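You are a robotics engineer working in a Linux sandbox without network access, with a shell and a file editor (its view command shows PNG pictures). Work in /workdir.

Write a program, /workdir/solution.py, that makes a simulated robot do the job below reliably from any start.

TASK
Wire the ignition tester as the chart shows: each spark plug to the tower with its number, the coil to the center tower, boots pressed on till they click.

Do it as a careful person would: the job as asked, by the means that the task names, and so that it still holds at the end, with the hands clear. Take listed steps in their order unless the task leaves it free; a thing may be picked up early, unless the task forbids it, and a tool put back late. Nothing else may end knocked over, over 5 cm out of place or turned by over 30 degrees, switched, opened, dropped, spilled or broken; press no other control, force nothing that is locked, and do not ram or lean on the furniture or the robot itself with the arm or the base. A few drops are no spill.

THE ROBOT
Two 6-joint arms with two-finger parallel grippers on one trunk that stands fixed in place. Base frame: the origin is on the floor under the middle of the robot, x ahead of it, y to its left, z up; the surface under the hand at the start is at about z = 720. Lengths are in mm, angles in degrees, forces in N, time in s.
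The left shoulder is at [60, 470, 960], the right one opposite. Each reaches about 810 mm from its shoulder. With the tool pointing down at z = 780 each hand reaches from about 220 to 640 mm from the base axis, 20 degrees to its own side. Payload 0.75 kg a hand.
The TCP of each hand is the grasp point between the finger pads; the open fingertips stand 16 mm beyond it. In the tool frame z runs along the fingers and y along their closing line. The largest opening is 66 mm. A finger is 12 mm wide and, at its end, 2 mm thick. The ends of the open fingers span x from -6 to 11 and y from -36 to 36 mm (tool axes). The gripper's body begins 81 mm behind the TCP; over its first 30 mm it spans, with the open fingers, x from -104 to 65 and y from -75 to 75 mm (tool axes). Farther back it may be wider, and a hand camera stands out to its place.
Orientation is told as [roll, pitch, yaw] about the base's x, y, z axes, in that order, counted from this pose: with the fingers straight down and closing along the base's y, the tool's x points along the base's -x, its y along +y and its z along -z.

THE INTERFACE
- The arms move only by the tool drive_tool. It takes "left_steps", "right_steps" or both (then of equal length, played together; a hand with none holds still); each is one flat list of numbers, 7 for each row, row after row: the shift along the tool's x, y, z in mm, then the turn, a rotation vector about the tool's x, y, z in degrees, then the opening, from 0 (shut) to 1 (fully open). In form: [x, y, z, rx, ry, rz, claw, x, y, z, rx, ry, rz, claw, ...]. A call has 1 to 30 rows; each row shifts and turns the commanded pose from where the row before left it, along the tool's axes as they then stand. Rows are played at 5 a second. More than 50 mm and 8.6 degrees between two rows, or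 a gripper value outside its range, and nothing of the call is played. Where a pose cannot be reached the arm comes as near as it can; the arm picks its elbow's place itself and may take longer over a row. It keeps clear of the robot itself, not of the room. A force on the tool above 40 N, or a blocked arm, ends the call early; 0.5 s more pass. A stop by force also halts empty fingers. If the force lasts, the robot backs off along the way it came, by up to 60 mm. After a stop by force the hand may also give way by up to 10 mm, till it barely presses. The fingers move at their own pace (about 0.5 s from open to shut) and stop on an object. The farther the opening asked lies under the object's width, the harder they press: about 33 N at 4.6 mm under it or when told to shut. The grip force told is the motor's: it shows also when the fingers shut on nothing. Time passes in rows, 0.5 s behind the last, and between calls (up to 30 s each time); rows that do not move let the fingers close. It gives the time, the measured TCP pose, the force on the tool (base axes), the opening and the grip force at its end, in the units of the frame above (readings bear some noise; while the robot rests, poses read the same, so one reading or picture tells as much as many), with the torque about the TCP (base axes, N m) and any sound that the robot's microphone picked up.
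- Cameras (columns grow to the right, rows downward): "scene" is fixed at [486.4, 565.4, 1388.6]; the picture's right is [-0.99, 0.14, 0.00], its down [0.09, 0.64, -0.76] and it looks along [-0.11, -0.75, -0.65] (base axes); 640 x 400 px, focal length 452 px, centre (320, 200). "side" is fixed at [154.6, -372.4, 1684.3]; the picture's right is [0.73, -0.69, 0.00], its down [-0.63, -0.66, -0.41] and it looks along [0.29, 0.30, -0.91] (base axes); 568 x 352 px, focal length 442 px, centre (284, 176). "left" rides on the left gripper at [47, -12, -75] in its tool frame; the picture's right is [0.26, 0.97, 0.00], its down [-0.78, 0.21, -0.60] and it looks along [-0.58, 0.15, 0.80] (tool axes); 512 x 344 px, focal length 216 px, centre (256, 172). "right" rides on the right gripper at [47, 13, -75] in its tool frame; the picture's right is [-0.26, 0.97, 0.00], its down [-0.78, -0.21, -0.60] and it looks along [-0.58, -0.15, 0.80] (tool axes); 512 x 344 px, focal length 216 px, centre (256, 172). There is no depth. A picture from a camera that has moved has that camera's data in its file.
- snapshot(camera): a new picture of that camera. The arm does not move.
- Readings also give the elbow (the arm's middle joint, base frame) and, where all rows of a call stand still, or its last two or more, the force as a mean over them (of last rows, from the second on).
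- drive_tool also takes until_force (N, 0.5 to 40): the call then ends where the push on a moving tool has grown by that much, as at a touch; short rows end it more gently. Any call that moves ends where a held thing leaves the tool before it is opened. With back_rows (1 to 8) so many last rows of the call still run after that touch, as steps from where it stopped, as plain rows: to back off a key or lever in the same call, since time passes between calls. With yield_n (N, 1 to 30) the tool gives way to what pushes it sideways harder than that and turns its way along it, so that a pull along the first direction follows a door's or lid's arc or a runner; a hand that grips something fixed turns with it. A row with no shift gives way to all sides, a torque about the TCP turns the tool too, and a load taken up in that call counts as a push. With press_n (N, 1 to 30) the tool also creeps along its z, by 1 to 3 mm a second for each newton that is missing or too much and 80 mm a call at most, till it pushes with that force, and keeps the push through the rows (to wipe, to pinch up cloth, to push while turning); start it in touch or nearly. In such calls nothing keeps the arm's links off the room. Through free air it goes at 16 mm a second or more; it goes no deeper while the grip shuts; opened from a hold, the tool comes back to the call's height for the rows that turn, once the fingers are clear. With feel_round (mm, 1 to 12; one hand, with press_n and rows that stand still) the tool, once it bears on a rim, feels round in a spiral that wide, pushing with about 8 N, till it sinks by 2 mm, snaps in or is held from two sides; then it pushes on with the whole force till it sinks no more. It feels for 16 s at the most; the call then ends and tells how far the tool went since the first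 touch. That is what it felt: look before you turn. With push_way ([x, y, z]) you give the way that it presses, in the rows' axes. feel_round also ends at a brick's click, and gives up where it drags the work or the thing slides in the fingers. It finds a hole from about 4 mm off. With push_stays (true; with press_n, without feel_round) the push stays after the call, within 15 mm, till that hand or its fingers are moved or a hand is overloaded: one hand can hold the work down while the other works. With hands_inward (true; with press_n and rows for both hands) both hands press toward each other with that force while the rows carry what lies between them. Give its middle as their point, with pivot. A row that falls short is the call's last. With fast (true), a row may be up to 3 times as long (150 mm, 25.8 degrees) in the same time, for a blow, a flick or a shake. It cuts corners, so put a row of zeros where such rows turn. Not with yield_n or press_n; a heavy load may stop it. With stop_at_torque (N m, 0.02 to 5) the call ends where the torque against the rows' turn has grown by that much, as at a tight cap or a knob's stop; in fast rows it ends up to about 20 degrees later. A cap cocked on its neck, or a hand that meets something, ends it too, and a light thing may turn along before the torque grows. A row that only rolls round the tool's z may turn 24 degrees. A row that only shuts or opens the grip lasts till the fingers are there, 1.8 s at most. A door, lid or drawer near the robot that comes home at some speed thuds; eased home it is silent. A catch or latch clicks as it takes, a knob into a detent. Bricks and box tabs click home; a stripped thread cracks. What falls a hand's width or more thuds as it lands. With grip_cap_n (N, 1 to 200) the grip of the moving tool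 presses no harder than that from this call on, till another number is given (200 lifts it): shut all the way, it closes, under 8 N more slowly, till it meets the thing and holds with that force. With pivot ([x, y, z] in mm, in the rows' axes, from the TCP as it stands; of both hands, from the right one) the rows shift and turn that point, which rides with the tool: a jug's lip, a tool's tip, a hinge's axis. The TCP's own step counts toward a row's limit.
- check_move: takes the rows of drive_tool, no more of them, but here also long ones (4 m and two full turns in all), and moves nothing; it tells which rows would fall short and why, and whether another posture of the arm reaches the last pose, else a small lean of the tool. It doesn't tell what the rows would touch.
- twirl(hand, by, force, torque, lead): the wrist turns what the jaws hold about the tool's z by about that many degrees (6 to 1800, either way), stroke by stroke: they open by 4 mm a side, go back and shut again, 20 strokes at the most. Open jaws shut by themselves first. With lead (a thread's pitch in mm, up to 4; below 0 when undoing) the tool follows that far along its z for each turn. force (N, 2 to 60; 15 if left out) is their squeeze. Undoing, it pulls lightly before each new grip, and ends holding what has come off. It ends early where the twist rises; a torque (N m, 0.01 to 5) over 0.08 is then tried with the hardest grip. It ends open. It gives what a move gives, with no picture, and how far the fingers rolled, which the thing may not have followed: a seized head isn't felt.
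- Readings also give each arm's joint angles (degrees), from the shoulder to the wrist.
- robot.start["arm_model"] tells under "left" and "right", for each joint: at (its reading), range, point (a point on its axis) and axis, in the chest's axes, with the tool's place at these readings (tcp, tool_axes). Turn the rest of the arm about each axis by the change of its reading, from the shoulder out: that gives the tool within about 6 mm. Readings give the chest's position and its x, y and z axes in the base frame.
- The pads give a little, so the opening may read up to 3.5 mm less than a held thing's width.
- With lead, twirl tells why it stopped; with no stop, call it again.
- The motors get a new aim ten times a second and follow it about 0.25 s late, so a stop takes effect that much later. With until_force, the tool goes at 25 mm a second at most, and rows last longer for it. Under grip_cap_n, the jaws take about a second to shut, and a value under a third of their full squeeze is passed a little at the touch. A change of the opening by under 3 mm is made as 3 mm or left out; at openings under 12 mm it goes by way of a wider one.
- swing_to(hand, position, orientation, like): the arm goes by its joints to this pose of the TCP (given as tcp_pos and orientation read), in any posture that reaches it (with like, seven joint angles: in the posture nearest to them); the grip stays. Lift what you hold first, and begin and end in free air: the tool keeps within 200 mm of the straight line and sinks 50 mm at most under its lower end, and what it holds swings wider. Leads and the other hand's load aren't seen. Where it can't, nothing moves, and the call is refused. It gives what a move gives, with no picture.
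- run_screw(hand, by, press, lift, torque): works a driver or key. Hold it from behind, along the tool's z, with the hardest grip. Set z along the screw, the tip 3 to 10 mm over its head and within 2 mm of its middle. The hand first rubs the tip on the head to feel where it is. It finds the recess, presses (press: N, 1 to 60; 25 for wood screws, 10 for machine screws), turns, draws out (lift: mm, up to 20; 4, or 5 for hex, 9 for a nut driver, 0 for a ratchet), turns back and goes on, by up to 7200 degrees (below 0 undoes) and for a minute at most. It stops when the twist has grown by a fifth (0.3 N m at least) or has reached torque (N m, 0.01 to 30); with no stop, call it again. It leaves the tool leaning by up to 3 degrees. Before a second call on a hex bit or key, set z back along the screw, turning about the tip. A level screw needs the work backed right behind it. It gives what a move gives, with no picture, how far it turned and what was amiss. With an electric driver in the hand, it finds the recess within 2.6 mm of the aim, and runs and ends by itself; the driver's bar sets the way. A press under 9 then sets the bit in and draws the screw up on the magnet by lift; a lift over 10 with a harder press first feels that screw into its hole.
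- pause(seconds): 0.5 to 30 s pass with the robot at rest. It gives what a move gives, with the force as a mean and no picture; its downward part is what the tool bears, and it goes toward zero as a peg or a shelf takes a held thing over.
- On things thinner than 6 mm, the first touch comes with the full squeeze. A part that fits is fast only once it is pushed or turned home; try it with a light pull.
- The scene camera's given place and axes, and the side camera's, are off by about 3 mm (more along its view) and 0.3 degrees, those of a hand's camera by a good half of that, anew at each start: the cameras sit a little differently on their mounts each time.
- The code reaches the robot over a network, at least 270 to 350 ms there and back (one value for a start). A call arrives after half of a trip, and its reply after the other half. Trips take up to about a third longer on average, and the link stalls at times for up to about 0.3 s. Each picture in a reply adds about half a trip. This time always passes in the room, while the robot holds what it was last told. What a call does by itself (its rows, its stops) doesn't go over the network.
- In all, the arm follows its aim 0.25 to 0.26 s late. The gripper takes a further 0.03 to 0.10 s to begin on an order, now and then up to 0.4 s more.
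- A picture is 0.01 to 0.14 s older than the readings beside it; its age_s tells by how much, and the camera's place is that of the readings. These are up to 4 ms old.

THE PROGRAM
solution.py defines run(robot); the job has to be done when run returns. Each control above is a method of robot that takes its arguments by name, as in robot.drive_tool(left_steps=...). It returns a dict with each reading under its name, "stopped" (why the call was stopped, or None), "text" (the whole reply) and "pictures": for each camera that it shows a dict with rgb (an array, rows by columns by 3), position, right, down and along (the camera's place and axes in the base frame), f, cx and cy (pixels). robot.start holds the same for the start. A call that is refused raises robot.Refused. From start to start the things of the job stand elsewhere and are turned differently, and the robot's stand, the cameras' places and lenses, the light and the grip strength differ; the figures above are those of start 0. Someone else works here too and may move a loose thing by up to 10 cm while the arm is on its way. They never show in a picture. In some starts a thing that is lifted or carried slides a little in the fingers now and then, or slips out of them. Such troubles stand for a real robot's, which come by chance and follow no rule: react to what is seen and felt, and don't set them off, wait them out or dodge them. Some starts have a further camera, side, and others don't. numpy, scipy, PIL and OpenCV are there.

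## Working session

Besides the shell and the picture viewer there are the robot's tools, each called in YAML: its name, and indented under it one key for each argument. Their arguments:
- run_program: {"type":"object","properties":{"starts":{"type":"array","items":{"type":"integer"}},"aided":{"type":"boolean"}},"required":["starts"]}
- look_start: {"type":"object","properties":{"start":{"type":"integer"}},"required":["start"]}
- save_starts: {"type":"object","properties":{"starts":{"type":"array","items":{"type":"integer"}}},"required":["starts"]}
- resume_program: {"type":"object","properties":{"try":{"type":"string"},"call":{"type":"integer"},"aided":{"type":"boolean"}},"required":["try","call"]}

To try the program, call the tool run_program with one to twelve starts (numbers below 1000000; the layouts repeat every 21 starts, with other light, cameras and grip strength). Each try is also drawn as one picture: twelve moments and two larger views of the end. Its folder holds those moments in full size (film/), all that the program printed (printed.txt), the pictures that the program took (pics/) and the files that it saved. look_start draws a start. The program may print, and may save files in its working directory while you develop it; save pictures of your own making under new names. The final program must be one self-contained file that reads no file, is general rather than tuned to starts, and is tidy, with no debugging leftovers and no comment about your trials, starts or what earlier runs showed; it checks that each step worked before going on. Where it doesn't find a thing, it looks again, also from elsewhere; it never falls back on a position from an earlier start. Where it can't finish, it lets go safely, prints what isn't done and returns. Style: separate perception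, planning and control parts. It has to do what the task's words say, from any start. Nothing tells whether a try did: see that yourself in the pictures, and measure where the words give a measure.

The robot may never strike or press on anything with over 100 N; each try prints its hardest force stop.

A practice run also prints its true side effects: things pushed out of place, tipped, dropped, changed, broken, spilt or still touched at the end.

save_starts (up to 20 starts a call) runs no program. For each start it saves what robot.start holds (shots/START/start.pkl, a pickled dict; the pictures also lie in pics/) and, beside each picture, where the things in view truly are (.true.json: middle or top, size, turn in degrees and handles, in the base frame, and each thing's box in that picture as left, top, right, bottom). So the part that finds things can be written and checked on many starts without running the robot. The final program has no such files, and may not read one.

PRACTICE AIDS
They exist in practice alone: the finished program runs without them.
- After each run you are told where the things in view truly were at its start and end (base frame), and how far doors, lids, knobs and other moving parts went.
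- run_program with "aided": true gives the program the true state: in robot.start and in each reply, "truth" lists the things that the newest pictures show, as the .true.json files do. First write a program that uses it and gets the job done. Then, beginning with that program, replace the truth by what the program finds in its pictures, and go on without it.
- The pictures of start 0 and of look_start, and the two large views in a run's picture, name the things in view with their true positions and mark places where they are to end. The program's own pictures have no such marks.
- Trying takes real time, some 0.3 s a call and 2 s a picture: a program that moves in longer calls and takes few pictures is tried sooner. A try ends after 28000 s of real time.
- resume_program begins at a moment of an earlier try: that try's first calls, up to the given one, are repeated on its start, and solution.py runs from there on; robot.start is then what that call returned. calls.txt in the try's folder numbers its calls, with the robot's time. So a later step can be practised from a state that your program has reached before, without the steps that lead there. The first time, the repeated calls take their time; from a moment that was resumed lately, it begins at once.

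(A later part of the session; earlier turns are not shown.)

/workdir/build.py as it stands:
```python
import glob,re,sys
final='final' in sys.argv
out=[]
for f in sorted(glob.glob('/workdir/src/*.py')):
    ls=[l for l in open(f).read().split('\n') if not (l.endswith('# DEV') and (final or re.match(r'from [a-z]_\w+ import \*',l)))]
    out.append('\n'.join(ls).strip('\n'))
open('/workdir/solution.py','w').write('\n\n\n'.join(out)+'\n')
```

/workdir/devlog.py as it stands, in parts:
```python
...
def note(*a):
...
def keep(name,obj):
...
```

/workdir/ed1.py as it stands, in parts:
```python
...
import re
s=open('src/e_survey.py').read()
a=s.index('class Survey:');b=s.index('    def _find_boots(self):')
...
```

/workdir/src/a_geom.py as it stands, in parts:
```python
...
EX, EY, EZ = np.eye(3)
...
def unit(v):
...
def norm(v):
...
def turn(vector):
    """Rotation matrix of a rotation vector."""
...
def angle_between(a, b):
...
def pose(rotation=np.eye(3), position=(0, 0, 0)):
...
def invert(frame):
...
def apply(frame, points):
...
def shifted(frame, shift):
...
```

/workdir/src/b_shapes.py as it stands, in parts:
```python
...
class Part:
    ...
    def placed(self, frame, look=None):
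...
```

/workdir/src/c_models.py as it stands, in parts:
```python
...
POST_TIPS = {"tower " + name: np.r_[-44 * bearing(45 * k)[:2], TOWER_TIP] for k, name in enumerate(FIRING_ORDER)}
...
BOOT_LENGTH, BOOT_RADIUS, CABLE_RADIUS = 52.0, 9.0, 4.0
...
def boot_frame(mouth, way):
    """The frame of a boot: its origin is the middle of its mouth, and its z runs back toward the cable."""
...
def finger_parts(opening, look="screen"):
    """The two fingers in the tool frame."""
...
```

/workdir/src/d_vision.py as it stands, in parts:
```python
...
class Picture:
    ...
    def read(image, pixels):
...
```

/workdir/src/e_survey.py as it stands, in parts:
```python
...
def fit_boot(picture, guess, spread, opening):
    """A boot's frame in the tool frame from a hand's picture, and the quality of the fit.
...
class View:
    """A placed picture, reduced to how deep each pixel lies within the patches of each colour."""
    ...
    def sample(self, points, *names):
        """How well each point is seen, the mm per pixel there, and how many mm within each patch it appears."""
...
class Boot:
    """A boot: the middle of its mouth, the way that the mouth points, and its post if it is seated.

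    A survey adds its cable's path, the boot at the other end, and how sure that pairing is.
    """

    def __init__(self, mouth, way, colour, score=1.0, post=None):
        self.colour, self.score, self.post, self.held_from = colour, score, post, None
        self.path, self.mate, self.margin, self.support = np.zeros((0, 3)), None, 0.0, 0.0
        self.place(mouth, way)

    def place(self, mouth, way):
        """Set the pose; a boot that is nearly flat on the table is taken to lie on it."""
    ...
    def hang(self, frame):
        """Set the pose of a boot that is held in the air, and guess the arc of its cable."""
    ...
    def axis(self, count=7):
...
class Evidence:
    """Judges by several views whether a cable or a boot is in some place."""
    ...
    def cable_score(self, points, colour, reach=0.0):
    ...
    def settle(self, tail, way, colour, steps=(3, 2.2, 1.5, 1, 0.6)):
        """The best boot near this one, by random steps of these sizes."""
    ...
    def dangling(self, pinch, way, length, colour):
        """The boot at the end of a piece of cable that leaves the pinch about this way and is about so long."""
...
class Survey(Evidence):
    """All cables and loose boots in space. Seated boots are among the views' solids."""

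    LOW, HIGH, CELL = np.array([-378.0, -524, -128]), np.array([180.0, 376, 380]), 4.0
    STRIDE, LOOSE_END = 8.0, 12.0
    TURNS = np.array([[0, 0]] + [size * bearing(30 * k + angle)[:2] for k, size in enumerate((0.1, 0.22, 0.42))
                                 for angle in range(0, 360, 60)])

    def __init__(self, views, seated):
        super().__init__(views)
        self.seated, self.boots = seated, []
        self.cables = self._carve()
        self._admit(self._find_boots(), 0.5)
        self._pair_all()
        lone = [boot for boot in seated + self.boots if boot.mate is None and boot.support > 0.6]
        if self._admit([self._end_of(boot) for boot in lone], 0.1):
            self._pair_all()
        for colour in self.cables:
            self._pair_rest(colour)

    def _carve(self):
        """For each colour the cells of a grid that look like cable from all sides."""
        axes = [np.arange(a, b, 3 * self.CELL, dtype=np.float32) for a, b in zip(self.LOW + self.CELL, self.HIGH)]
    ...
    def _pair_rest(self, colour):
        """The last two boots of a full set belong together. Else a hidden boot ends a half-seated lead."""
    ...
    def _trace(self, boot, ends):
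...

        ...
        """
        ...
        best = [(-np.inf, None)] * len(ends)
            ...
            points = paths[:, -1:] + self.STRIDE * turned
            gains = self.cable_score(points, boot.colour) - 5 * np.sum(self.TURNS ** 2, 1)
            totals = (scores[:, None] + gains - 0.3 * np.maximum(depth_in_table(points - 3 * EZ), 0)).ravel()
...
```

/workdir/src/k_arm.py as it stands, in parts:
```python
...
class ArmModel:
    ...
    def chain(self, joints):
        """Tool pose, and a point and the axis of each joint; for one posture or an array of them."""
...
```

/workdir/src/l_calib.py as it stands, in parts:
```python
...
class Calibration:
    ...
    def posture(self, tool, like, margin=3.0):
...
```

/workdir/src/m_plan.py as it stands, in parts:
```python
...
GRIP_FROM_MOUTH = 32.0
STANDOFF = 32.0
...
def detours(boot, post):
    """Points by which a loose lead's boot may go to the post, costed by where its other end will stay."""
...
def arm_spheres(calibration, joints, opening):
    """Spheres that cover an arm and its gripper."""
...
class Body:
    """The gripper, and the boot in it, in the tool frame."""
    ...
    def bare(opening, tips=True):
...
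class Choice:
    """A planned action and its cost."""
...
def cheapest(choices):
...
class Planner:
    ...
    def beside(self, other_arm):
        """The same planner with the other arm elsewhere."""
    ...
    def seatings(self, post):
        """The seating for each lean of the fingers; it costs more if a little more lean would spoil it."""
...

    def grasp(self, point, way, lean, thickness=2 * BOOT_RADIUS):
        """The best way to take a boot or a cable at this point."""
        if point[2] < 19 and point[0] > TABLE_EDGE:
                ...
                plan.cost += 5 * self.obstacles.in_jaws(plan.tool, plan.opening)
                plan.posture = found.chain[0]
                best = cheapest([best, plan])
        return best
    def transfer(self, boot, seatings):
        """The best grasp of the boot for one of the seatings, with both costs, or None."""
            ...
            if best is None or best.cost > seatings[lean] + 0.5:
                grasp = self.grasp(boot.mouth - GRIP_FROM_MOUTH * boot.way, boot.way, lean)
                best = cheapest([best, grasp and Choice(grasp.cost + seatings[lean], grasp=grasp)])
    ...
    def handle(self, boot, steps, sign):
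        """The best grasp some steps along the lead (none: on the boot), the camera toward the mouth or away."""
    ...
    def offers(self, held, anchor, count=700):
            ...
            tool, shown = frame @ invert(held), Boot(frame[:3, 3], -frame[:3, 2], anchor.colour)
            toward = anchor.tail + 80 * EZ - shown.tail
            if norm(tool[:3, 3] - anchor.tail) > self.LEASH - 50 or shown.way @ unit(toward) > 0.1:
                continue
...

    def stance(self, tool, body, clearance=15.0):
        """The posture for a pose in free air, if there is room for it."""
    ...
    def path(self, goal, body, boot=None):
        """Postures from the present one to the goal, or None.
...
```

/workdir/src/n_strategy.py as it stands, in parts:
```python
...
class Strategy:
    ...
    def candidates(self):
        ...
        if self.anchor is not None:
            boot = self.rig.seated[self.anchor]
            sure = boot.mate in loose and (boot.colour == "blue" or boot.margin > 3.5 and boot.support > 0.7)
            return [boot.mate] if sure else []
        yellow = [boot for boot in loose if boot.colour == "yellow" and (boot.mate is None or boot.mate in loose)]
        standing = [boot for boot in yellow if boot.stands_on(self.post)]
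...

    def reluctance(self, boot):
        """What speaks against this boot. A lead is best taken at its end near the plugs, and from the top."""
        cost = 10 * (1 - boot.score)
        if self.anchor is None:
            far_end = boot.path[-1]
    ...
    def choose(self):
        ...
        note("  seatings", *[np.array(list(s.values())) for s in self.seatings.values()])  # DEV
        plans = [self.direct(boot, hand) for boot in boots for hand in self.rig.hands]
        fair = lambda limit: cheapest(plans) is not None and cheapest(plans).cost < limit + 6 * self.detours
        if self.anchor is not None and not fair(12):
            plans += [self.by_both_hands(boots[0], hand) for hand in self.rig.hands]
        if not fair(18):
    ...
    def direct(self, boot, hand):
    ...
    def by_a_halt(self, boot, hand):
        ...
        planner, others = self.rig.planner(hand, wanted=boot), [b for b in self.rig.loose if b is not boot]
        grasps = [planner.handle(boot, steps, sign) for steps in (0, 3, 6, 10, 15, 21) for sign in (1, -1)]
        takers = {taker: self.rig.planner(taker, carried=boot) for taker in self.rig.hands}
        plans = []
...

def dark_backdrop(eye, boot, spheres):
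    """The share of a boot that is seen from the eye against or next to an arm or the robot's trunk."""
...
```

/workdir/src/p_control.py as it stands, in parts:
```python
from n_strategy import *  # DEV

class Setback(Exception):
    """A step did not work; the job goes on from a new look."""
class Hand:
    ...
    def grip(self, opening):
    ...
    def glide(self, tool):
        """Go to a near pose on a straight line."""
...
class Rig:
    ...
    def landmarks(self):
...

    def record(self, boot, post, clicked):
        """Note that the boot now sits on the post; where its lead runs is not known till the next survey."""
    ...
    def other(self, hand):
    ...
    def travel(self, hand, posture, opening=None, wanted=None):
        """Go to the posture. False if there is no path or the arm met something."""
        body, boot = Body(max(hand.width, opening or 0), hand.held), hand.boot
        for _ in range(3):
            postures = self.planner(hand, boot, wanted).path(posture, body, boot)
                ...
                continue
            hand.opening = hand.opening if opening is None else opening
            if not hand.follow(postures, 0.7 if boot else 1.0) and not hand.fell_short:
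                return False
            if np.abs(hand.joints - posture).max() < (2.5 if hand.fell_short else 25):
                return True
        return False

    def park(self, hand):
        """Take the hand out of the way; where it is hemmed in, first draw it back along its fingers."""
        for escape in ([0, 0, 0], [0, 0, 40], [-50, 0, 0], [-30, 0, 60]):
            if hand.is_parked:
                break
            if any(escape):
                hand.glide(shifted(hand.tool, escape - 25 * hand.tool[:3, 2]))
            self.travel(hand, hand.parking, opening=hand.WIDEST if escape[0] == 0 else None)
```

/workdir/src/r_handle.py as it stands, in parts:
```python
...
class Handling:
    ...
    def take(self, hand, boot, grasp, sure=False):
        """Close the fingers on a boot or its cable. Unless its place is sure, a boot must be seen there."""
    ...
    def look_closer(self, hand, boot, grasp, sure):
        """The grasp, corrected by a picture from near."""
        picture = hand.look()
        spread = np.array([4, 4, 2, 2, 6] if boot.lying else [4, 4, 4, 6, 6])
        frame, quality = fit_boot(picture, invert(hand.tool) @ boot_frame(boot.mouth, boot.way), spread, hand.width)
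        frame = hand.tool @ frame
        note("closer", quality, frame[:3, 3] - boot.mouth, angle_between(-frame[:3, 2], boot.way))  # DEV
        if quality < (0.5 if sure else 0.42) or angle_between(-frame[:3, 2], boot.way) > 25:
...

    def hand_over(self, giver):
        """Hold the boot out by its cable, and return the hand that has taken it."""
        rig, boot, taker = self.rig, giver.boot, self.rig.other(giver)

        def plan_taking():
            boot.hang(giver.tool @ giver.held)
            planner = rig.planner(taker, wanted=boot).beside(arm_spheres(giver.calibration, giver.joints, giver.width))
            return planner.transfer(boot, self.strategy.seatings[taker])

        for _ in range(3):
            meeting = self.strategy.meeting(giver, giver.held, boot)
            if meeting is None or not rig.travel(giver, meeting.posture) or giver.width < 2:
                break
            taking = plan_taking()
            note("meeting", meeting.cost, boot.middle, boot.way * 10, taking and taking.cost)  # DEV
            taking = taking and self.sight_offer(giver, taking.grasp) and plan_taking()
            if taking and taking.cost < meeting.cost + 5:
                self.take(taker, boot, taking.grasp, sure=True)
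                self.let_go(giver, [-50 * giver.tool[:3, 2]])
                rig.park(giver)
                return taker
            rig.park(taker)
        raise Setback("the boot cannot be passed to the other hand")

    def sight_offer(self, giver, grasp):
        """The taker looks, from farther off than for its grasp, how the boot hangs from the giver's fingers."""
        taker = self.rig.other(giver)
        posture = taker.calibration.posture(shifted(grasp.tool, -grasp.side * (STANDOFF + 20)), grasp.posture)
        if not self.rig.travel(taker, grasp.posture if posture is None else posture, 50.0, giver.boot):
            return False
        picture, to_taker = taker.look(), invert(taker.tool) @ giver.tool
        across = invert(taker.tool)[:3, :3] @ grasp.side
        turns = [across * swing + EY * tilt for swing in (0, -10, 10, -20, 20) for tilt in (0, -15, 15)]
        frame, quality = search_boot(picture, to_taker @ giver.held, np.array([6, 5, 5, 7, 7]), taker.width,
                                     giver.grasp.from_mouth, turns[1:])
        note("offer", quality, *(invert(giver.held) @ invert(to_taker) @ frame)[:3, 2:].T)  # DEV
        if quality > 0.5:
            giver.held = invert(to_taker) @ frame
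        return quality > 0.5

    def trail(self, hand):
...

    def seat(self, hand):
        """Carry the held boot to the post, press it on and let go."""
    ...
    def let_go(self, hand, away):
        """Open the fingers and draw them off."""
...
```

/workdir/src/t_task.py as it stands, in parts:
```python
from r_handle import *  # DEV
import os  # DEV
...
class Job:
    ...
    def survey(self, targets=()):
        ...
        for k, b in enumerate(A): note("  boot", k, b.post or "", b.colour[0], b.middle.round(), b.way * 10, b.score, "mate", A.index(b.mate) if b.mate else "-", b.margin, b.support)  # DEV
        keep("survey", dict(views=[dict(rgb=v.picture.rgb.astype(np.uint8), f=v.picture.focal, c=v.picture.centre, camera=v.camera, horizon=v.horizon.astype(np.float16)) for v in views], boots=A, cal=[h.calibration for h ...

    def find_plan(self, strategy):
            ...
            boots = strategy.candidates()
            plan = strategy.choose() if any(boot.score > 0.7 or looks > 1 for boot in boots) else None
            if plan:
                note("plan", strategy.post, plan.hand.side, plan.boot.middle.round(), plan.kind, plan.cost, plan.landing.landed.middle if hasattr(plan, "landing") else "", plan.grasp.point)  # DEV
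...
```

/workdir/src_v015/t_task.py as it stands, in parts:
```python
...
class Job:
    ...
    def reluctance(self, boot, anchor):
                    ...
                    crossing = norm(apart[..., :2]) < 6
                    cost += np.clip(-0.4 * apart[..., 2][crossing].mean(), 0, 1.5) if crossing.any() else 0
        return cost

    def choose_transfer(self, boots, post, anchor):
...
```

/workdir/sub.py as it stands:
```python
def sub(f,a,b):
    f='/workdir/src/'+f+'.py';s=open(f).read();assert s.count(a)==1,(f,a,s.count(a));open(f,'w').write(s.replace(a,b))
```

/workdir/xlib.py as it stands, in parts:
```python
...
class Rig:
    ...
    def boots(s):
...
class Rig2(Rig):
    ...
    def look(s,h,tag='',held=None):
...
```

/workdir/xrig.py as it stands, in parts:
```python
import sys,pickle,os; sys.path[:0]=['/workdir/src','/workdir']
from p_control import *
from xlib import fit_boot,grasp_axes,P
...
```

View /workdir/v/m.png

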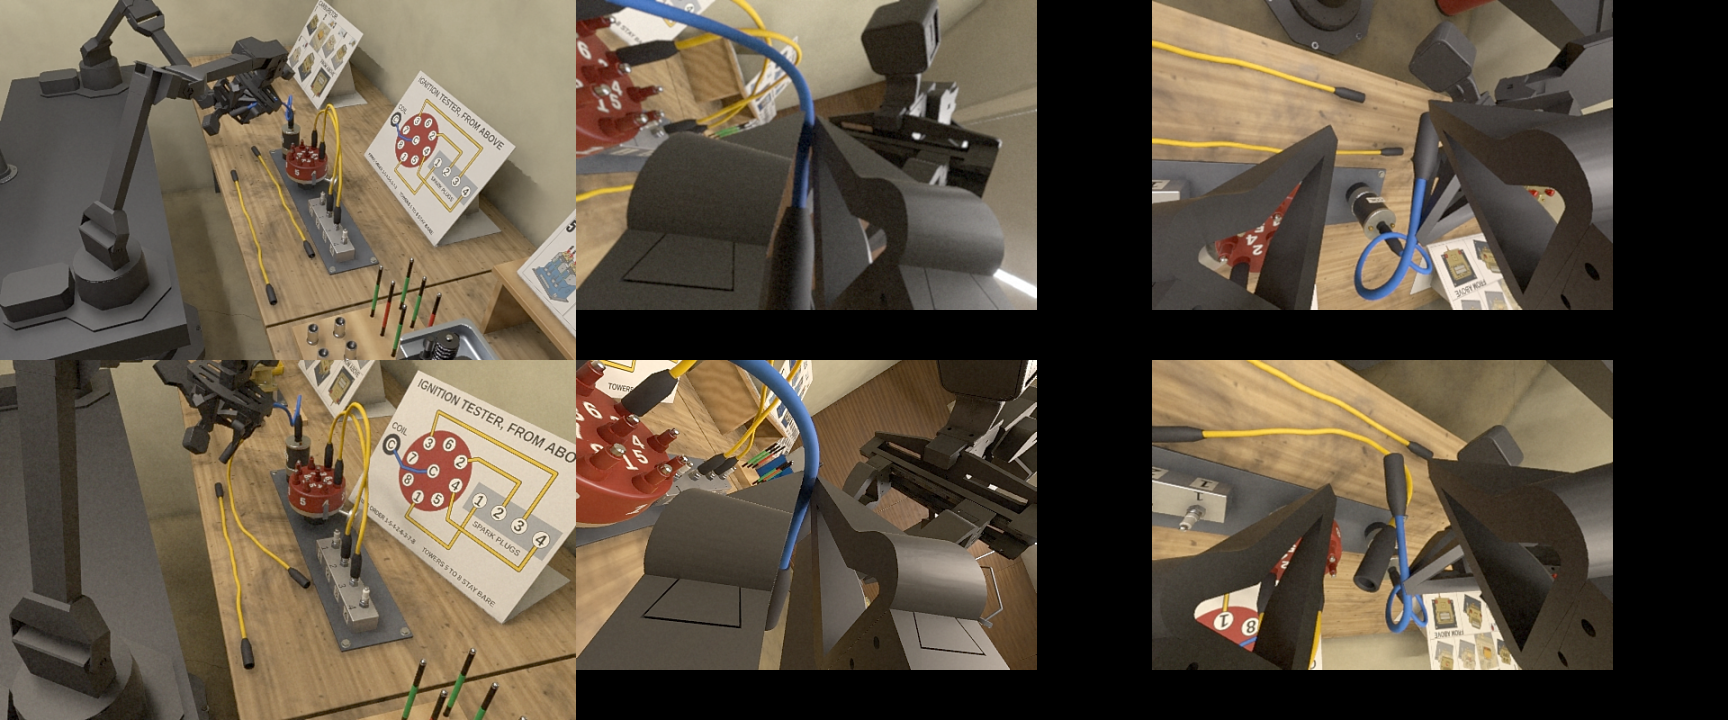

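```bash
cd /workdir && cat > ed2.py <<'E'
from sub import sub
sub('e_survey','enumerate((0.1, 0.22, 0.42))','enumerate((0.1, 0.22, 0.42, 0.65))')
sub('e_survey','''            gains = self.cable_score(points, boot.colour) - 5 * np.sum(self.TURNS ** 2, 1)''',
'''            gains = self.cable_score(points, boot.colour) - np.minimum(5 * norm(self.TURNS) ** 2, 1.4)''')
sub('e_survey','''            self._pair_rest(colour)
''','''            self._pair_rest(colour)
        for boot in self.boots:
            boot.plain = self.cable_score(boot.path, boot.colour) > 0.6
''')
sub('e_survey','''        self.path, self.mate, self.margin, self.support = np.zeros((0, 3)), None, 0.0, 0.0
''','''        self.path, self.plain, self.support = np.zeros((0, 3)), np.zeros(0, bool), 0.0
        self.mate, self.margin = None, 0.0
''')
sub('e_survey','''    A survey adds its cable's path, the boot at the other end, and how sure that pairing is.
''','''    A survey adds its cable's path, where that is plain to see and how well the views support it as a whole,
    the boot at the other end, and the margin by which this pairing is likelier than any other.
''')
# strategy
sub('n_strategy','''            boot = self.rig.seated[self.anchor]
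            sure = boot.mate in loose and (boot.colour == "blue" or boot.margin > 3.5 and boot.support > 0.7)
            return [boot.mate] if sure else []
''','''            return [boot for boot in loose if boot.mate is self.rig.seated[self.anchor]]
''')
sub('n_strategy','''    def reluctance(self, boot):
        """What speaks against this boot. A lead is best taken at its end near the plugs, and from the top."""
        cost = 10 * (1 - boot.score)
''','''    def is_certain(self, boot):
        """Whether the boot surely belongs on the post, for one that has clicked stays on."""
        if self.anchor is None or boot.colour == "blue":
            return boot.score > 0.1
        return boot.margin > 3.5 and boot.mate.support > 0.7

    def reluctance(self, boot):
        """What speaks against this boot.

        A lead is best taken at its end near the plugs, from the top, and early if it crosses the coil's lead.
        """
        cost = 10 * (1 - max(boot.score, 0))
''')
sub('n_strategy','''                    cost += np.clip(-0.4 * apart[..., 2][crossing].mean(), 0, 1.5) if crossing.any() else 0
''','''                    cost += np.clip(-0.4 * apart[..., 2][crossing].mean(), 0, 1.5) if crossing.any() else 0
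                    cost -= 3.5 * (other.colour == "blue" and lies_across(boot, other))
''')
sub('n_strategy','''        plans = [self.direct(boot, hand) for boot in boots for hand in self.rig.hands]
        fair = lambda limit: cheapest(plans) is not None and cheapest(plans).cost < limit + 6 * self.detours
        if self.anchor is not None and not fair(12):
''','''        plans = [self.direct(boot, hand) for boot in filter(self.is_certain, boots) for hand in self.rig.hands]
        fair = lambda limit: cheapest(plans) is not None and cheapest(plans).cost < limit + 6 * self.detours
        if self.anchor is not None and self.is_certain(boots[0]) and not fair(12):
''')
sub('n_strategy','''        grasps = [planner.handle(boot, steps, sign) for steps in (0, 3, 6, 10, 15, 21) for sign in (1, -1)]
''','''        places = [0] * (boot.score > 0.4) + [steps for steps in (3, 6, 10, 15, 21) if boot.plain[steps]]
        grasps = [planner.handle(boot, steps, sign) for steps in places for sign in (1, -1)]
''')
sub('n_strategy','''def dark_backdrop(''','''def lies_across(boot, other):
    """Whether the one boot's lead touches the other boot or the near part of its cable."""
    lead = np.vstack([boot.path] + [end.axis() for end in (boot, boot.mate) if end])
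    return norm(lead[:, None] - np.vstack([other.axis(), other.path[:16]])).min() < 16


def dark_backdrop(''')
sub('t_task','''            plan = strategy.choose() if any(boot.score > 0.7 or looks > 1 for boot in boots) else None
''','''            clear = any(strategy.is_certain(boot) and (boot.score > 0.7 or looks > 1) for boot in boots)
            plan = strategy.choose() if clear or boots and looks == self.LOOKS else None
''')
sub('t_task','horizon=v.horizon.astype','horizon=np.minimum(v.horizon, 1e4).astype')
# planner
sub('m_plan','''    def grasp(self, point, way, lean, thickness=2 * BOOT_RADIUS):
        """The best way to take a boot or a cable at this point."""''','''    def grasp(self, point, way, lean, thickness=2 * BOOT_RADIUS, held_from=None):
        """The best way to take a boot or a cable at this point; opposite the side it is held from twists the lead."""''')
sub('m_plan','''                plan.posture = found.chain[0]
''','''                plan.cost += 0 if held_from is None else 0.05 * max(0, angle_between(plan.side, held_from) - 100)
                plan.posture = found.chain[0]
''')
sub('m_plan','''                grasp = self.grasp(boot.mouth - GRIP_FROM_MOUTH * boot.way, boot.way, lean)''','''                grasp = self.grasp(boot.mouth - GRIP_FROM_MOUTH * boot.way, boot.way, lean, held_from=boot.held_from)''')
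sub('m_plan','''            toward = anchor.tail + 80 * EZ - shown.tail
''','''            toward, shown.held_from = anchor.tail + 80 * EZ - shown.tail, frame[:3, 1]
''')
sub('m_plan','''    def stance(self, tool, body, clearance=15.0):''','''    def peeks(self, grasp):
        """Up to three postures, farther off than for the grasp, in which the camera sees its place from different sides."""
        pivot, chosen = pose(position=grasp.point), []
        for roll, tilt in ((-35, 0), (35, 0), (-20, 15), (20, 15), (0, -20), (0, 20), (0, 0), (-55, 0), (55, 0)):
            swing = pivot @ pose(turn(grasp.way * roll + grasp.tool[:3, 1] * tilt)) @ invert(pivot)
            tool = swing @ shifted(grasp.tool, -grasp.side * (STANDOFF + 30))
            stance = self.stance(tool, Body.bare(66.0))
            if stance and stance.cost < 4 and all(norm(tool[:3, 3] - other.tool[:3, 3]) > 24 for other in chosen):
                chosen.append(stance)
        return chosen[:3]

    def stance(self, tool, body, clearance=15.0):''')
# control
sub('p_control','''        """Go to the posture. False if there is no path or the arm met something."""
        body, boot = Body(max(hand.width, opening or 0), hand.held), hand.boot
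''','''        """Go to the posture, and set the opening there. False if there is no path or the arm met something."""
        body, boot = Body(hand.width, hand.held), hand.boot
''')
sub('p_control','''            hand.opening = hand.opening if opening is None else opening
''','')
sub('p_control','''(2.5 if hand.fell_short else 25):
                return True
''','''(2.5 if hand.fell_short else 25):
                return opening in (None, hand.opening) or hand.grip(opening)
''')
sub('p_control','''        """Take the hand out of the way; where it is hemmed in, first draw it back along its fingers."""
        for escape in ([0, 0, 0], [0, 0, 40], [-50, 0, 0], [-30, 0, 60]):
            if hand.is_parked:
                break
            if any(escape):
                hand.glide(shifted(hand.tool, escape - 25 * hand.tool[:3, 2]))
            self.travel(hand, hand.parking, opening=hand.WIDEST if escape[0] == 0 else None)
''','''        """Take the hand out of the way; where it is hemmed in or caught in a lead, draw it back along its fingers."""
        for back, escape in ((50, [0, 0, 0]), (25, [0, 0, 40]), (25, [-50, 0, 0]), (25, [-30, 0, 60])):
            if hand.is_parked or self.travel(hand, hand.parking):
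                break
            hand.glide(shifted(hand.tool, escape - back * hand.tool[:3, 2]))
''')
# handling
s=open('src/r_handle.py').read()
a=s.index('    def hand_over(self, giver):');b=s.index('    def seat(self, hand):')
s=s[:a]+'''    def hand_over(self, giver):
        """Hold the boot out by its cable, and return the hand that has taken it."""
        rig, boot, taker = self.rig, giver.boot, self.rig.other(giver)

        def planner():
            boot.hang(giver.tool @ giver.held)
            return rig.planner(taker, wanted=boot).beside(arm_spheres(giver.calibration, giver.joints, giver.width))

        for attempt in range(4):
            meeting = self.strategy.meeting(giver, giver.held, boot)
            if meeting is None or not rig.travel(giver, meeting.posture) or giver.width < 2:
                break
            taking = planner().transfer(boot, self.strategy.seatings[taker])
            note("meeting", meeting.cost, boot.middle, boot.way * 10, taking and taking.cost)  # DEV
            if taking and self.sight_offer(giver, rig.planner(taker, wanted=boot).peeks(taking.grasp)):
                taking = planner().transfer(boot, self.strategy.seatings[taker])
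                note("taking", taking and taking.cost, taking and angle_between(taking.grasp.side, boot.held_from))  # DEV
                if taking and taking.cost < meeting.cost + 2 + 3 * attempt and self.take_over(taker, boot, taking.grasp):
                    self.let_go(giver, [-50 * giver.tool[:3, 2]])
                    rig.park(giver)
                    return taker
            rig.park(taker)
        raise Setback("the boot cannot be passed to the other hand")

    def take_over(self, taker, boot, grasp):
        try:
            self.take(taker, boot, grasp, sure=True)
        except Setback:
            self.let_go(taker, [-STANDOFF * grasp.side])
        return taker.boot is boot

    def sight_offer(self, giver, stances):
        """The other hand looks from several sides how the boot hangs from the giver's fingers."""
        rig, taker, frame = self.rig, self.rig.other(giver), giver.tool @ giver.held
        views = [rig.view(taker) for stance in stances if rig.travel(taker, stance.posture, taker.WIDEST, giver.boot)]
        if len(views) < 2:
            return False
        pinch, length = apply(giver.tool, giver.grasp.pinch), giver.grasp.from_mouth - BOOT_LENGTH
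        seen = Evidence(views).dangling(pinch, -frame[:3, 2], length, giver.boot.colour)
        note("offer", len(views), seen.score, angle_between(seen.way, -frame[:3, 2]), apply(invert(frame), seen.mouth))  # DEV
        keep("offer", dict(views=[dict(rgb=v.picture.rgb.astype(np.uint8), f=v.picture.focal, c=v.picture.centre, camera=v.camera, horizon=np.minimum(v.horizon, 1e4).astype(np.float16)) for v in views], boots=[seen, copy.copy(giver.boot)], args=(pinch, -frame[:3, 2], length, giver.boot.colour)))  # DEV
        if seen.score < 0.5:
            return False
        across = unit(np.cross(seen.way, frame[:3, 1]))
        giver.held = invert(giver.tool) @ pose(np.stack([across, np.cross(across, seen.way), -seen.way], 1), seen.mouth)
        return True

    def trail(self, hand):
        """Go the way that leaves the lead's free end on the open table, unless the hand would swing it about."""
        boot, post = hand.boot, self.strategy.post
        planner, best = self.rig.planner(hand, carried=boot), None
        seating = planner.seating(hand.held, post)
        for detour in detours(boot, post) if seating and boot.mate and not boot.mate.post else ():
            if best is None or detour.cost < best.cost:
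                straight = norm(detour.via - POST_TIPS[post]) < 1
                hover = Choice(0, posture=None) if straight else planner.hover(hand.held, detour.via, seating.posture)
                best = cheapest([best, hover and Choice(detour.cost + hover.cost, posture=hover.posture)])
                if hover and best.posture is hover.posture: note("detour", detour.via, detour.cost, hover.cost)  # DEV
        if best is not None and best.posture is not None:
            self.rig.travel(hand, best.posture)

'''+s[b:]
open('src/r_handle.py','w').write(s)
sub('r_handle','apply(giver.tool, giver.grasp.pinch)','apply(giver.tool @ invert(giver.grasp.tool), giver.grasp.point)')
sub('r_handle','''        pinch, length = apply(giver.tool @ invert(giver.grasp.tool), giver.grasp.point), giver.grasp.from_mouth - BOOT_LENGTH
''','''        pinch = apply(giver.tool @ invert(giver.grasp.tool), giver.grasp.point)
        length = giver.grasp.from_mouth - BOOT_LENGTH
''')
sub('p_control','''    def record(self, boot, post, clicked):''','''    def view(self, hand):
        picture = hand.look()
        fingers = [part.placed(picture.tool) for part in finger_parts(hand.width)]
        return View(picture, self.landmarks() + fingers + self.other(hand).solids())

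    def record(self, boot, post, clicked):''')
sub('t_task','''                    picture = hand.look()
                    if picture.placed or views and stance not in stances and hand.calibration.views >= 6:
                        solids = [part.placed(picture.tool) for part in finger_parts(hand.width)]
                        views.append(View(picture, rig.landmarks() + solids + rig.other(hand).solids()))
''','''                    view = rig.view(hand)
                    if view.picture.placed or views and stance not in stances and hand.calibration.views >= 6:
                        views.append(view)
''')
E
python ed2.py && python build.py && grep -h "detour" runs/018*/log.txt | cut -c1-100
```

```text
54 detour [ -90.  -309.5   83. ] 1.34 1.59 [-110.9   37.2    0. ]
501 detour [-180.  -359.5   83. ] 1.09 3.06 [-143.7   -0.5    0. ]
692 detour [-210.  -209.5   83. ] 2.86 2.84 [-56.7 114.6   0. ]
52 detour [   0.  -309.5   83. ] 0.66 0.96 [-118.3    4.8    0. ]
473 detour [-210.  -359.5   83. ] 1.33 3.67 [-135.2   -3.1    0. ]
651 detour [-210.  -209.5   83. ] 2.83 2.84 [-57.7 115.1   0. ]
51 detour [ -30.  -309.5   83. ] 1.03 1.24 [-111.    19.9    0. ]
473 detour [-210.  -359.5   83. ] 2.61 3.15 [-91.  -18.4   0. ]
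650 detour [-210.  -209.5   83. ] 2.25 2.82 [-74.4 124.    0. ]
487 detour [-180.  -359.5   83. ] 1.13 3.18 [-140.7   -0.9    0. ]
676 detour [-210.  -209.5   83. ] 2.91 2.95 [-55.5 113.9   0. ]
50 detour [-210.  -309.5   83. ] 1.67 2.46 [-116.2   41.2    0. ]
543 detour [ -60.  -359.5   83. ] 1.0 3.38 [-118.8  -21.1    0. ]
722 detour [-210.  -209.5   83. ] 2.44 2.85 [-68.7 121.1   0. ]
56 detour [-210.  -309.5   83. ] 1.8 5.83 [-109.5   38.9    0. ]
775 detour [ -90.  -359.5   83. ] 1.16 2.45 [-118.9  -13.1    0. ]
```

```bash
cd /workdir && python - <<'E'
from sub import sub
sub('r_handle','''                best = cheapest([best, hover and Choice(detour.cost + hover.cost, posture=hover.posture)])
                if hover and best.posture is hover.posture: note''','''                if hover and hover.cost < 4:
                    best = cheapest([best, Choice(detour.cost + 0.3 * hover.cost, posture=hover.posture)])
                if hover and best and best.posture is hover.posture: note''')
E
python build.py; for r in runs/01[78]*; do awk -v r=${r#runs/} '/ plan /{p=$3" "$4" "$5" "$6" "$7" "$8" "$9} /closer/{c=$0;q=$3;f=1} / hold /&&f{f=0; if(q<0.72) print r,p,"|",c,"|",$0} /SETBACK/{print r,$0, c}' $r/log.txt; done | sed 's/  */ /g' | cut -c1-170
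```

```text
017_start13 526 SETBACK tower 4 the boot for it is not found 453 closer 0.95 [0.4 1.1 1.8] 2.06
017_start13 578 SETBACK tower 4 the boot for it is not found 453 closer 0.95 [0.4 1.1 1.8] 2.06
017_start13 632 SETBACK tower 4 the boot for it is not found 453 closer 0.95 [0.4 1.1 1.8] 2.06
017_start13 686 SETBACK tower 4 the boot for it is not found 453 closer 0.95 [0.4 1.1 1.8] 2.06
017_start13 740 SETBACK tower 4 the boot for it is not found 453 closer 0.95 [0.4 1.1 1.8] 2.06
017_start13 794 SETBACK tower 4 the boot for it is not found 453 closer 0.95 [0.4 1.1 1.8] 2.06
017_start13 846 SETBACK tower 4 the boot for it is not found 453 closer 0.95 [0.4 1.1 1.8] 2.06
017_start13 899 SETBACK tower 4 the boot for it is not found 453 closer 0.95 [0.4 1.1 1.8] 2.06
017_start13 1019 SETBACK tower 1 the boot for it is not found 942 closer 0.97 [-0.3 1.9 1.5] 0.17
017_start13 1281 SETBACK tower 4 the boot for it is not found 1139 closer 0.99 [0.4 1. 1. ] 1.82
017_start13 1334 SETBACK tower 4 the boot for it is not found 1139 closer 0.99 [0.4 1. 1. ] 1.82
017_start13 1386 SETBACK tower 4 the boot for it is not found 1139 closer 0.99 [0.4 1. 1. ] 1.82
017_start13 1439 SETBACK tower 4 the boot for it is not found 1139 closer 0.99 [0.4 1. 1. ] 1.82
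017_start13 1492 SETBACK tower 4 the boot for it is not found 1139 closer 0.99 [0.4 1. 1. ] 1.82
017_start13 1545 SETBACK tower 4 the boot for it is not found 1139 closer 0.99 [0.4 1. 1. ] 1.82
017_start13 1598 SETBACK tower 4 the boot for it is not found 1139 closer 0.99 [0.4 1. 1. ] 1.82
017_start16 563 SETBACK tower 4 the boot for it is not found 492 closer 0.96 [ 0.3 -2.6 1.3] 0.75
017_start16 615 SETBACK tower 4 the boot for it is not found 492 closer 0.96 [ 0.3 -2.6 1.3] 0.75
017_start16 671 SETBACK tower 4 the boot for it is not found 492 closer 0.96 [ 0.3 -2.6 1.3] 0.75
017_start16 728 SETBACK tower 4 the boot for it is not found 492 closer 0.96 [ 0.3 -2.6 1.3] 0.75
017_start16 780 SETBACK tower 4 the boot for it is not found 492 closer 0.96 [ 0.3 -2.6 1.3] 0.75
017_start16 835 SETBACK tower 4 the boot for it is not found 492 closer 0.96 [ 0.3 -2.6 1.3] 0.75
017_start16 889 SETBACK tower 4 the boot for it is not found 492 closer 0.96 [ 0.3 -2.6 1.3] 0.75
017_start16 945 SETBACK tower 4 the boot for it is not found 492 closer 0.96 [ 0.3 -2.6 1.3] 0.75
017_start16 1200 SETBACK tower 4 the boot for it is not found 1131 closer 0.95 [1.3 4.7 3.2] 2.68
017_start16 1255 SETBACK tower 4 the boot for it is not found 1131 closer 0.95 [1.3 4.7 3.2] 2.68
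017_start16 1309 SETBACK tower 4 the boot for it is not found 1131 closer 0.95 [1.3 4.7 3.2] 2.68
017_start16 1365 SETBACK tower 4 the boot for it is not found 1131 closer 0.95 [1.3 4.7 3.2] 2.68
017_start16 1419 SETBACK tower 4 the boot for it is not found 1131 closer 0.95 [1.3 4.7 3.2] 2.68
017_start16 1472 SETBACK tower 4 the boot for it is not found 1131 closer 0.95 [1.3 4.7 3.2] 2.68
017_start16 1527 SETBACK tower 4 the boot for it is not found 1131 closer 0.95 [1.3 4.7 3.2] 2.68
017_start16 1583 SETBACK tower 4 the boot for it is not found 1131 closer 0.95 [1.3 4.7 3.2] 2.68
017_start2 532 SETBACK tower 4 the boot for it is not found 460 closer 1.0 [-1.7 -1.4 1.5] 2.26
017_start2 586 SETBACK tower 4 the boot for it is not found 460 closer 1.0 [-1.7 -1.4 1.5] 2.26
017_start2 640 SETBACK tower 4 the boot for it is not found 460 closer 1.0 [-1.7 -1.4 1.5] 2.26
017_start2 tower 1 left [-70. 166. 25.] direct | 933 closer 0.67 [-1.9 -1.6 1.9] 0.77 | 945 hold [23.6 0.8 18.4] 62.4 0.78
017_start20 543 SETBACK tower 4 the boot is not seen in the fingers 528 closer 0.77 [-2.4 -0.8 2.3] 2.76
017_start20 613 SETBACK tower 4 the boot is not seen in the fingers 598 closer 0.74 [-2.5 -0. 2. ] 3.56
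017_start20 682 SETBACK tower 4 the boot is not seen in the fingers 667 closer 0.78 [-2.5 0.7 2.7] 2.38
017_start20 750 SETBACK tower 4 the boot is not seen in the fingers 735 closer 0.78 [-1.8 -0. 1.9] 2.74
017_start20 818 SETBACK tower 4 the boot is not seen in the fingers 803 closer 0.89 [-2. 0. 2.1] 2.17
017_start20 886 SETBACK tower 4 the boot is not seen in the fingers 871 closer 0.83 [-1.7 -0.7 2.2] 1.14
017_start20 994 SETBACK tower 4 the boot is not seen in the fingers 969 closer 0.79 [3. 3.8 2.8] 1.5
017_start20 1063 SETBACK tower 4 the boot is not seen in the fingers 1048 closer 0.87 [-1. 0.1 1.9] 0.96
017_start20 tower 1 left [-41. 200. 23.] direct | 1212 closer 0.67 [-0.4 -0.2 3.3] 2.31 | 1225 hold [19.1 0.8 26.7] 49.41 0.7
017_start9 597 SETBACK tower 4 the boot for it is not found 518 closer 0.96 [-0.8 1.1 0.3] 4.67
017_start9 650 SETBACK tower 4 the boot for it is not found 518 closer 0.96 [-0.8 1.1 0.3] 4.67
017_start9 711 SETBACK tower 4 the boot for it is not found 518 closer 0.96 [-0.8 1.1 0.3] 4.67
017_start9 766 SETBACK tower 4 the boot for it is not found 518 closer 0.96 [-0.8 1.1 0.3] 4.67
017_start9 826 SETBACK tower 4 the boot for it is not found 518 closer 0.96 [-0.8 1.1 0.3] 4.67
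017_start9 887 SETBACK tower 4 the boot for it is not found 518 closer 0.96 [-0.8 1.1 0.3] 4.67
017_start9 941 SETBACK tower 4 the boot for it is not found 518 closer 0.96 [-0.8 1.1 0.3] 4.67
017_start9 996 SETBACK tower 4 the boot for it is not found 518 closer 0.96 [-0.8 1.1 0.3] 4.67
017_start9 tower 4 right [-67. -19. 26.] direct | 1287 closer 0.71 [-0.9 0.5 1.6] 0.85 | 1300 hold [25.3 0.4 20.5] 66.88 0.92
018_start30 tower 2 right [-59. 111. 26.] direct | 299 closer 0.64 [-2. -2.1 2.1] 2.45 | 312 hold [20.5 -0. 24.4] 49.11 0.98
018_start37 center tower left [-114. 247. 9.] both | 405 closer 0.0 [ 0.3 0.8 -8.2] 1.61 | 430 hold [17.1 -1. 33.3] 35.91 0.75
018_start37 497 SETBACK plug 4 the hands' cameras did not see the tester where it was 405 closer 0.0 [ 0.3 0.8 -8.2] 1.61
018_start37 tower 4 right [-90. -48. 26.] direct | 622 closer 0.66 [-1.8 0.7 0.3] 2.47 | 636 hold [21.6 0. 23.4] 54.63 0.94
018_start6 tower 3 left [-47. 122. 40.] direct | 147 closer 0.48 [2. 8. 5.6] 13.56 | 162 hold [28.6 1.4 17.9] 62.79 0.9
018_start6 521 SETBACK center tower the fingers closed to 1 mm 513 closer 0.48 [ 0.3 1.6 -3.1] 2.19
018_start6 tower 4 right [-75. -43. 26.] direct | 865 closer 0.71 [-0.8 -2.7 1.2] 1.23 | 882 hold [23.4 0. 24.3] 49.22 0.88
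```

```bash
cd /workdir && python - <<'E'
from sub import sub
sub('e_survey','''        self.views = views

    def poll''','''        self.views, self.quorum = views, min(2.5, 0.8 * len(views))

    def poll''')
sub('e_survey','np.maximum(seen, 2.5)','np.maximum(seen, self.quorum)')
sub('r_handle','''        """The grasp, corrected by a picture from near."""
        picture = hand.look()
''','''        """The grasp, corrected by a picture from near. Where the outline is dim, the colours must still be there."""
        view = self.rig.view(hand)
''')
sub('r_handle','''        frame, quality = fit_boot(picture, invert(hand.tool) @ boot_frame(boot.mouth, boot.way), spread, hand.width)
''','''        guess = invert(hand.tool) @ boot_frame(boot.mouth, boot.way)
        frame, quality = fit_boot(view.picture, guess, spread, hand.width)
''')
sub('r_handle','''angle_between(-frame[:3, 2], boot.way))  # DEV
        if quality < (0.5 if sure else 0.42) or angle_between(-frame[:3, 2], boot.way) > 25:
            if sure:
''','''angle_between(-frame[:3, 2], boot.way), Evidence([view]).settle(boot.tail, boot.way, boot.colour, (1.5, 1)).score)  # DEV
        if quality < 0.57 or angle_between(-frame[:3, 2], boot.way) > 25:
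            if sure or Evidence([view]).settle(boot.tail, boot.way, boot.colour, (1.5, 1)).score > 0.55:
''')
E
python build.py; export OMP_NUM_THREADS=1 OPENBLAS_NUM_THREADS=1; (python rs.py 018_start6:1,2,6,7,8,11,12,13,14 018_start37 018_start14 > v/r1.txt 2>&1 &) ; python rs.py 018_start23 018_start30 018_start34 > v/r2.txt 2>&1; sleep 5; cat v/r1.txt v/r2.txt | sed 's/min //g; s/\.0,/,/g' | cut -c1-150
```

```text
start6 1 5.6s paired 9/9 score 0.42 margin 7 anchor [] blue 7 odd []
start6 2 3.7s paired 8/8 score 0.65 margin 11 anchor [('plug 3', [-47, 122, 41.0], 16, 0.95)] blue 11 odd []
start6 6 7.1s paired 5/5 score 0.18 margin 1 anchor [] blue 1 odd []
start6 7 3.7s paired 5/5 score 0.78 margin 9 anchor [] blue 12 odd []
start6 8 4.9s paired 5/5 score 0.75 margin 9 anchor [] blue 16 odd []
start6 11 4.2s paired 4/4 score 0.82 margin 6 anchor [('plug 4', [-75, -43, 26.0], 6, 0.96)] blue 12 odd []
start6 12 4.1s paired 3/3 score 0.76 margin 9 anchor [] blue 16 odd []
start6 13 3.1s paired 2/2 score -3.36 margin 0 anchor [('plug 1', [-14, 27, -9.0], 0, 0.77)] blue 12 odd []
start6 14 4.9s paired 2/2 score -3.59 margin 0 anchor [('plug 1', [-13, 22, -12.0], 0, 0.8)] blue 15 odd []
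start37 1 3.1s paired 9/9 score 0.81 margin 10 anchor [] blue 11 odd []
start37 2 3.1s paired 8/8 score 0.84 margin 11 anchor [('plug 3', [-143, 1, 26.0], 16, 0.97)] blue 16 odd []
start37 3 2.9s paired 7/7 score 0.86 margin 11 anchor [] blue 16 odd []
start37 4 2.9s paired 6/6 score 0.85 margin 11 anchor [('plug 2', [-94, 120, 23.0], 16, 0.97)] blue 16 odd []
start37 5 2.9s paired 5/5 score 0.90 margin 12 anchor [] blue 16 odd []
start37 6 2.9s paired 4/4 score 0.84 margin 11 anchor [] blue 50 odd []
start37 7 2.8s paired 3/3 score 0.86 margin 11 anchor [('plug 4', [-90, -48, 26.0], 17, 0.95)] blue 50 odd []
start37 8 2.8s paired 2/2 score 0.88 margin 11 anchor [] blue 50 odd []
start37 9 2.9s paired 1/1 score 0.80 margin 15 anchor [('plug 1', [-121, 98, 26.0], 15, 0.92)] blue 50 odd []
start14 1 3.4s paired 9/9 score 0.92 margin 11 anchor [] blue 16 odd []
start14 2 3.2s paired 8/8 score 0.90 margin 11 anchor [('plug 3', [-109, 76, 30.0], 17, 0.96)] blue 17 odd []
start14 3 3.1s paired 7/7 score 0.90 margin 11 anchor [] blue 17 odd []
start14 4 3.1s paired 6/6 score 0.80 margin 9 anchor [('plug 2', [-92, 109, 24.0], 16, 0.95)] blue 16 odd []
start14 5 3.0s paired 5/5 score 0.91 margin 11 anchor [] blue 16 odd []
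start14 6 3.0s paired 4/4 score 0.93 margin 11 anchor [] blue 50 odd []
start14 7 2.9s paired 3/3 score 0.88 margin 11 anchor [('plug 4', [-159, -47, 26.0], 17, 0.99)] blue 50 odd []
start23 1 3.3s paired 9/9 score 0.80 margin 9 anchor [] blue 17 odd []
start23 2 3.2s paired 8/8 score 0.87 margin 11 anchor [('plug 3', [-91, 82, 22.0], 16, 0.94)] blue 17 odd []
start23 3 3.1s paired 7/7 score 0.84 margin 10 anchor [] blue 16 odd []
start23 4 3.1s paired 6/6 score 0.85 margin 11 anchor [('plug 2', [-91, 118, 23.0], 16, 0.88)] blue 16 odd []
start23 5 3.1s paired 5/5 score 0.86 margin 11 anchor [] blue 17 odd []
start23 6 3.1s paired 4/4 score 0.86 margin 11 anchor [] blue 50 odd []
start23 7 3.0s paired 3/3 score 0.78 margin 10 anchor [('plug 4', [-179, -91, 27.0], 15, 0.97)] blue 50 odd []
start23 8 2.9s paired 2/2 score 0.86 margin 11 anchor [] blue 50 odd []
start23 9 2.8s paired 1/1 score 0.83 margin 15 anchor [('plug 1', [-115, 105, 26.0], 15, 0.9)] blue 50 odd []
start30 1 3.4s paired 9/9 score 0.85 margin 3 anchor [] blue 16 odd []
start30 2 3.4s paired 8/8 score 0.87 margin 2 anchor [('plug 3', [-151, -23, 26.0], 17, 0.94)] blue 16 odd []
start30 3 3.4s paired 7/7 score 0.85 margin 10 anchor [] blue 17 odd []
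start30 4 3.3s paired 6/6 score 0.88 margin 11 anchor [('plug 2', [-60, 110, 26.0], 17, 0.93)] blue 17 odd []
start30 5 3.3s paired 5/5 score 0.86 margin 10 anchor [] blue 16 odd []
start30 6 3.2s paired 4/4 score 0.86 margin 10 anchor [] blue 50 odd []
start30 7 2.9s paired 3/3 score 0.84 margin 10 anchor [('plug 4', [-151, -36, 26.0], 17, 0.97)] blue 50 odd []
start30 8 3.0s paired 2/2 score 0.84 margin 10 anchor [] blue 50 odd []
start30 9 3.1s paired 1/1 score 0.85 margin 16 anchor [('plug 1', [-116, 106, 26.0], 16, 0.95)] blue 50 odd []
start34 1 3.5s paired 9/9 score 0.89 margin 11 anchor [] blue 15 odd []
start34 2 3.3s paired 8/8 score 0.82 margin 10 anchor [('plug 3', [-145, 62, 22.0], 17, 0.98)] blue 16 odd []
start34 3 3.5s paired 7/7 score 0.93 margin 11 anchor [] blue 17 odd []
start34 4 3.4s paired 6/6 score 0.92 margin 11 anchor [('plug 2', [-91, 114, 23.0], 16, 0.98)] blue 16 odd []
start34 5 3.4s paired 5/5 score 0.92 margin 11 anchor [] blue 16 odd []
start34 6 3.5s paired 4/4 score 0.92 margin 10 anchor [] blue 50 odd []
start34 7 3.4s paired 3/3 score 0.90 margin 7 anchor [('plug 4', [-163, -45, 26.0], 17, 0.96)] blue 50 odd []
start34 8 3.1s paired 2/2 score 0.93 margin 11 anchor [] blue 50 odd []
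start34 9 3.4s paired 1/1 score 0.94 margin 16 anchor [('plug 1', [-80, 95, 25.0], 16, 0.97)] blue 50 odd []
```

```bash
cd /workdir && python - <<'E'
from sub import sub
sub('e_survey','''        weight, scale, inside, dark = self.sample(points, colour, "dark")
''','''        weight, scale, inside, covered = self.sample(points, colour, "boot")
''')
sub('e_survey','''np.where(dark > 0, np.maximum(vote, -0.6), vote)''','''np.where(covered > 0, np.maximum(vote, -0.6), vote)''')
E
python build.py; export OMP_NUM_THREADS=1 OPENBLAS_NUM_THREADS=1; python rs.py 018_start6:1,2,5,6,7,11,13 018_start30:1,2 | sed 's/min //g; s/\.0,/,/g' | cut -c1-150; python offl.py "018_start6:1:plug 3:" "018_start6:13:tower 1:plug 1" "018_start6:7:center tower:coil" "018_start37:5:center tower:coil" | cut -c1-140; cp -r src src_v023
```

```text
start6 1 5.6s paired 9/9 score 0.42 margin 7 anchor [] blue 7 odd []
start6 2 3.6s paired 8/8 score 0.65 margin 11 anchor [('plug 3', [-47, 122, 41.0], 16, 0.94)] blue 11 odd []
start6 5 3.4s paired 5/5 score 0.03 margin 0 anchor [] blue 0 odd []
start6 6 7.1s paired 5/5 score 0.18 margin 1 anchor [] blue 1 odd []
start6 7 3.9s paired 5/5 score 0.78 margin 9 anchor [] blue 16 odd []
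start6 11 4.2s paired 4/4 score 0.82 margin 6 anchor [('plug 4', [-75, -43, 26.0], 6, 0.94)] blue 15 odd []
start6 13 3.2s paired 2/2 score -1.71 margin 0 anchor [('plug 1', [-24, -14, 2.0], 0, 0.8)] blue 12 odd []
start30 1 3.3s paired 9/9 score 0.85 margin 2 anchor [] blue 16 odd []
start30 2 3.2s paired 8/8 score 0.87 margin 2 anchor [('plug 3', [-151, -23, 26.0], 17, 0.94)] blue 16 odd []
== 018_start6:1:plug 3:
  seatings [1.2 1.1 1.  1. ] []
  option direct right [ -90. -141.    9.] 1.29 grasp 1.02 66 32.0 1 32.0 rel -0.76
  option direct right [-149. -261.    9.] 3.71 grasp 0.2 60 32.0 1 32.0 rel 2.51
  option direct right [-201. -305.    9.] 3.8 grasp 0.2 60 32.0 1 32.0 rel 2.59
  option direct right [-109. -361.    9.] 4.71 grasp 0.25 60 32.0 1 32.0 rel 3.45
  option direct right [-185.  143.   13.] 25.98 grasp 0.4 60 32.0 1 32.0 rel 24.57
  option direct right [-136.  188.    9.] 29.84 grasp 0.41 60 32.0 1 32.0 rel 28.42
  option direct right [-114.   89.   13.] 35.66 grasp 4.37 66 32.0 1 26.0 rel 30.25
('direct', 'right', np.float64(1.3)) 1.7s
== 018_start6:13:tower 1:plug 1
  seatings [1.8 1.7 1.7 1.7] [2.  1.9 1.8 1.7]Traceback (most recent call last):
  File "/workdir/offl.py", line 18, in <module>
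    st=Strategy(r,post,anchor or None);t=time.time();p=st.choose();print(p and (p.kind,p.hand.side,round(p.cost,1)),'%.1fs'%(time.time()-t))
                                                       ~~~~~~~~~^^
  File "/workdir/solution.py", line 1481, in choose
    plans += [self.by_a_halt(boot, hand) for boot in boots[:3] for hand in self.rig.hands]
              ~~~~~~~~~~~~~~^^^^^^^^^^^^
  File "/workdir/solution.py", line 1523, in by_a_halt
    places = [0] * (boot.score > 0.4) + [steps for steps in (3, 6, 10, 15, 21) if boot.plain[steps]]
             ~~~~^~~~~~~~~~~~~~~~~~~~
TypeError: can't multiply sequence by non-int of type 'numpy.bool'
```

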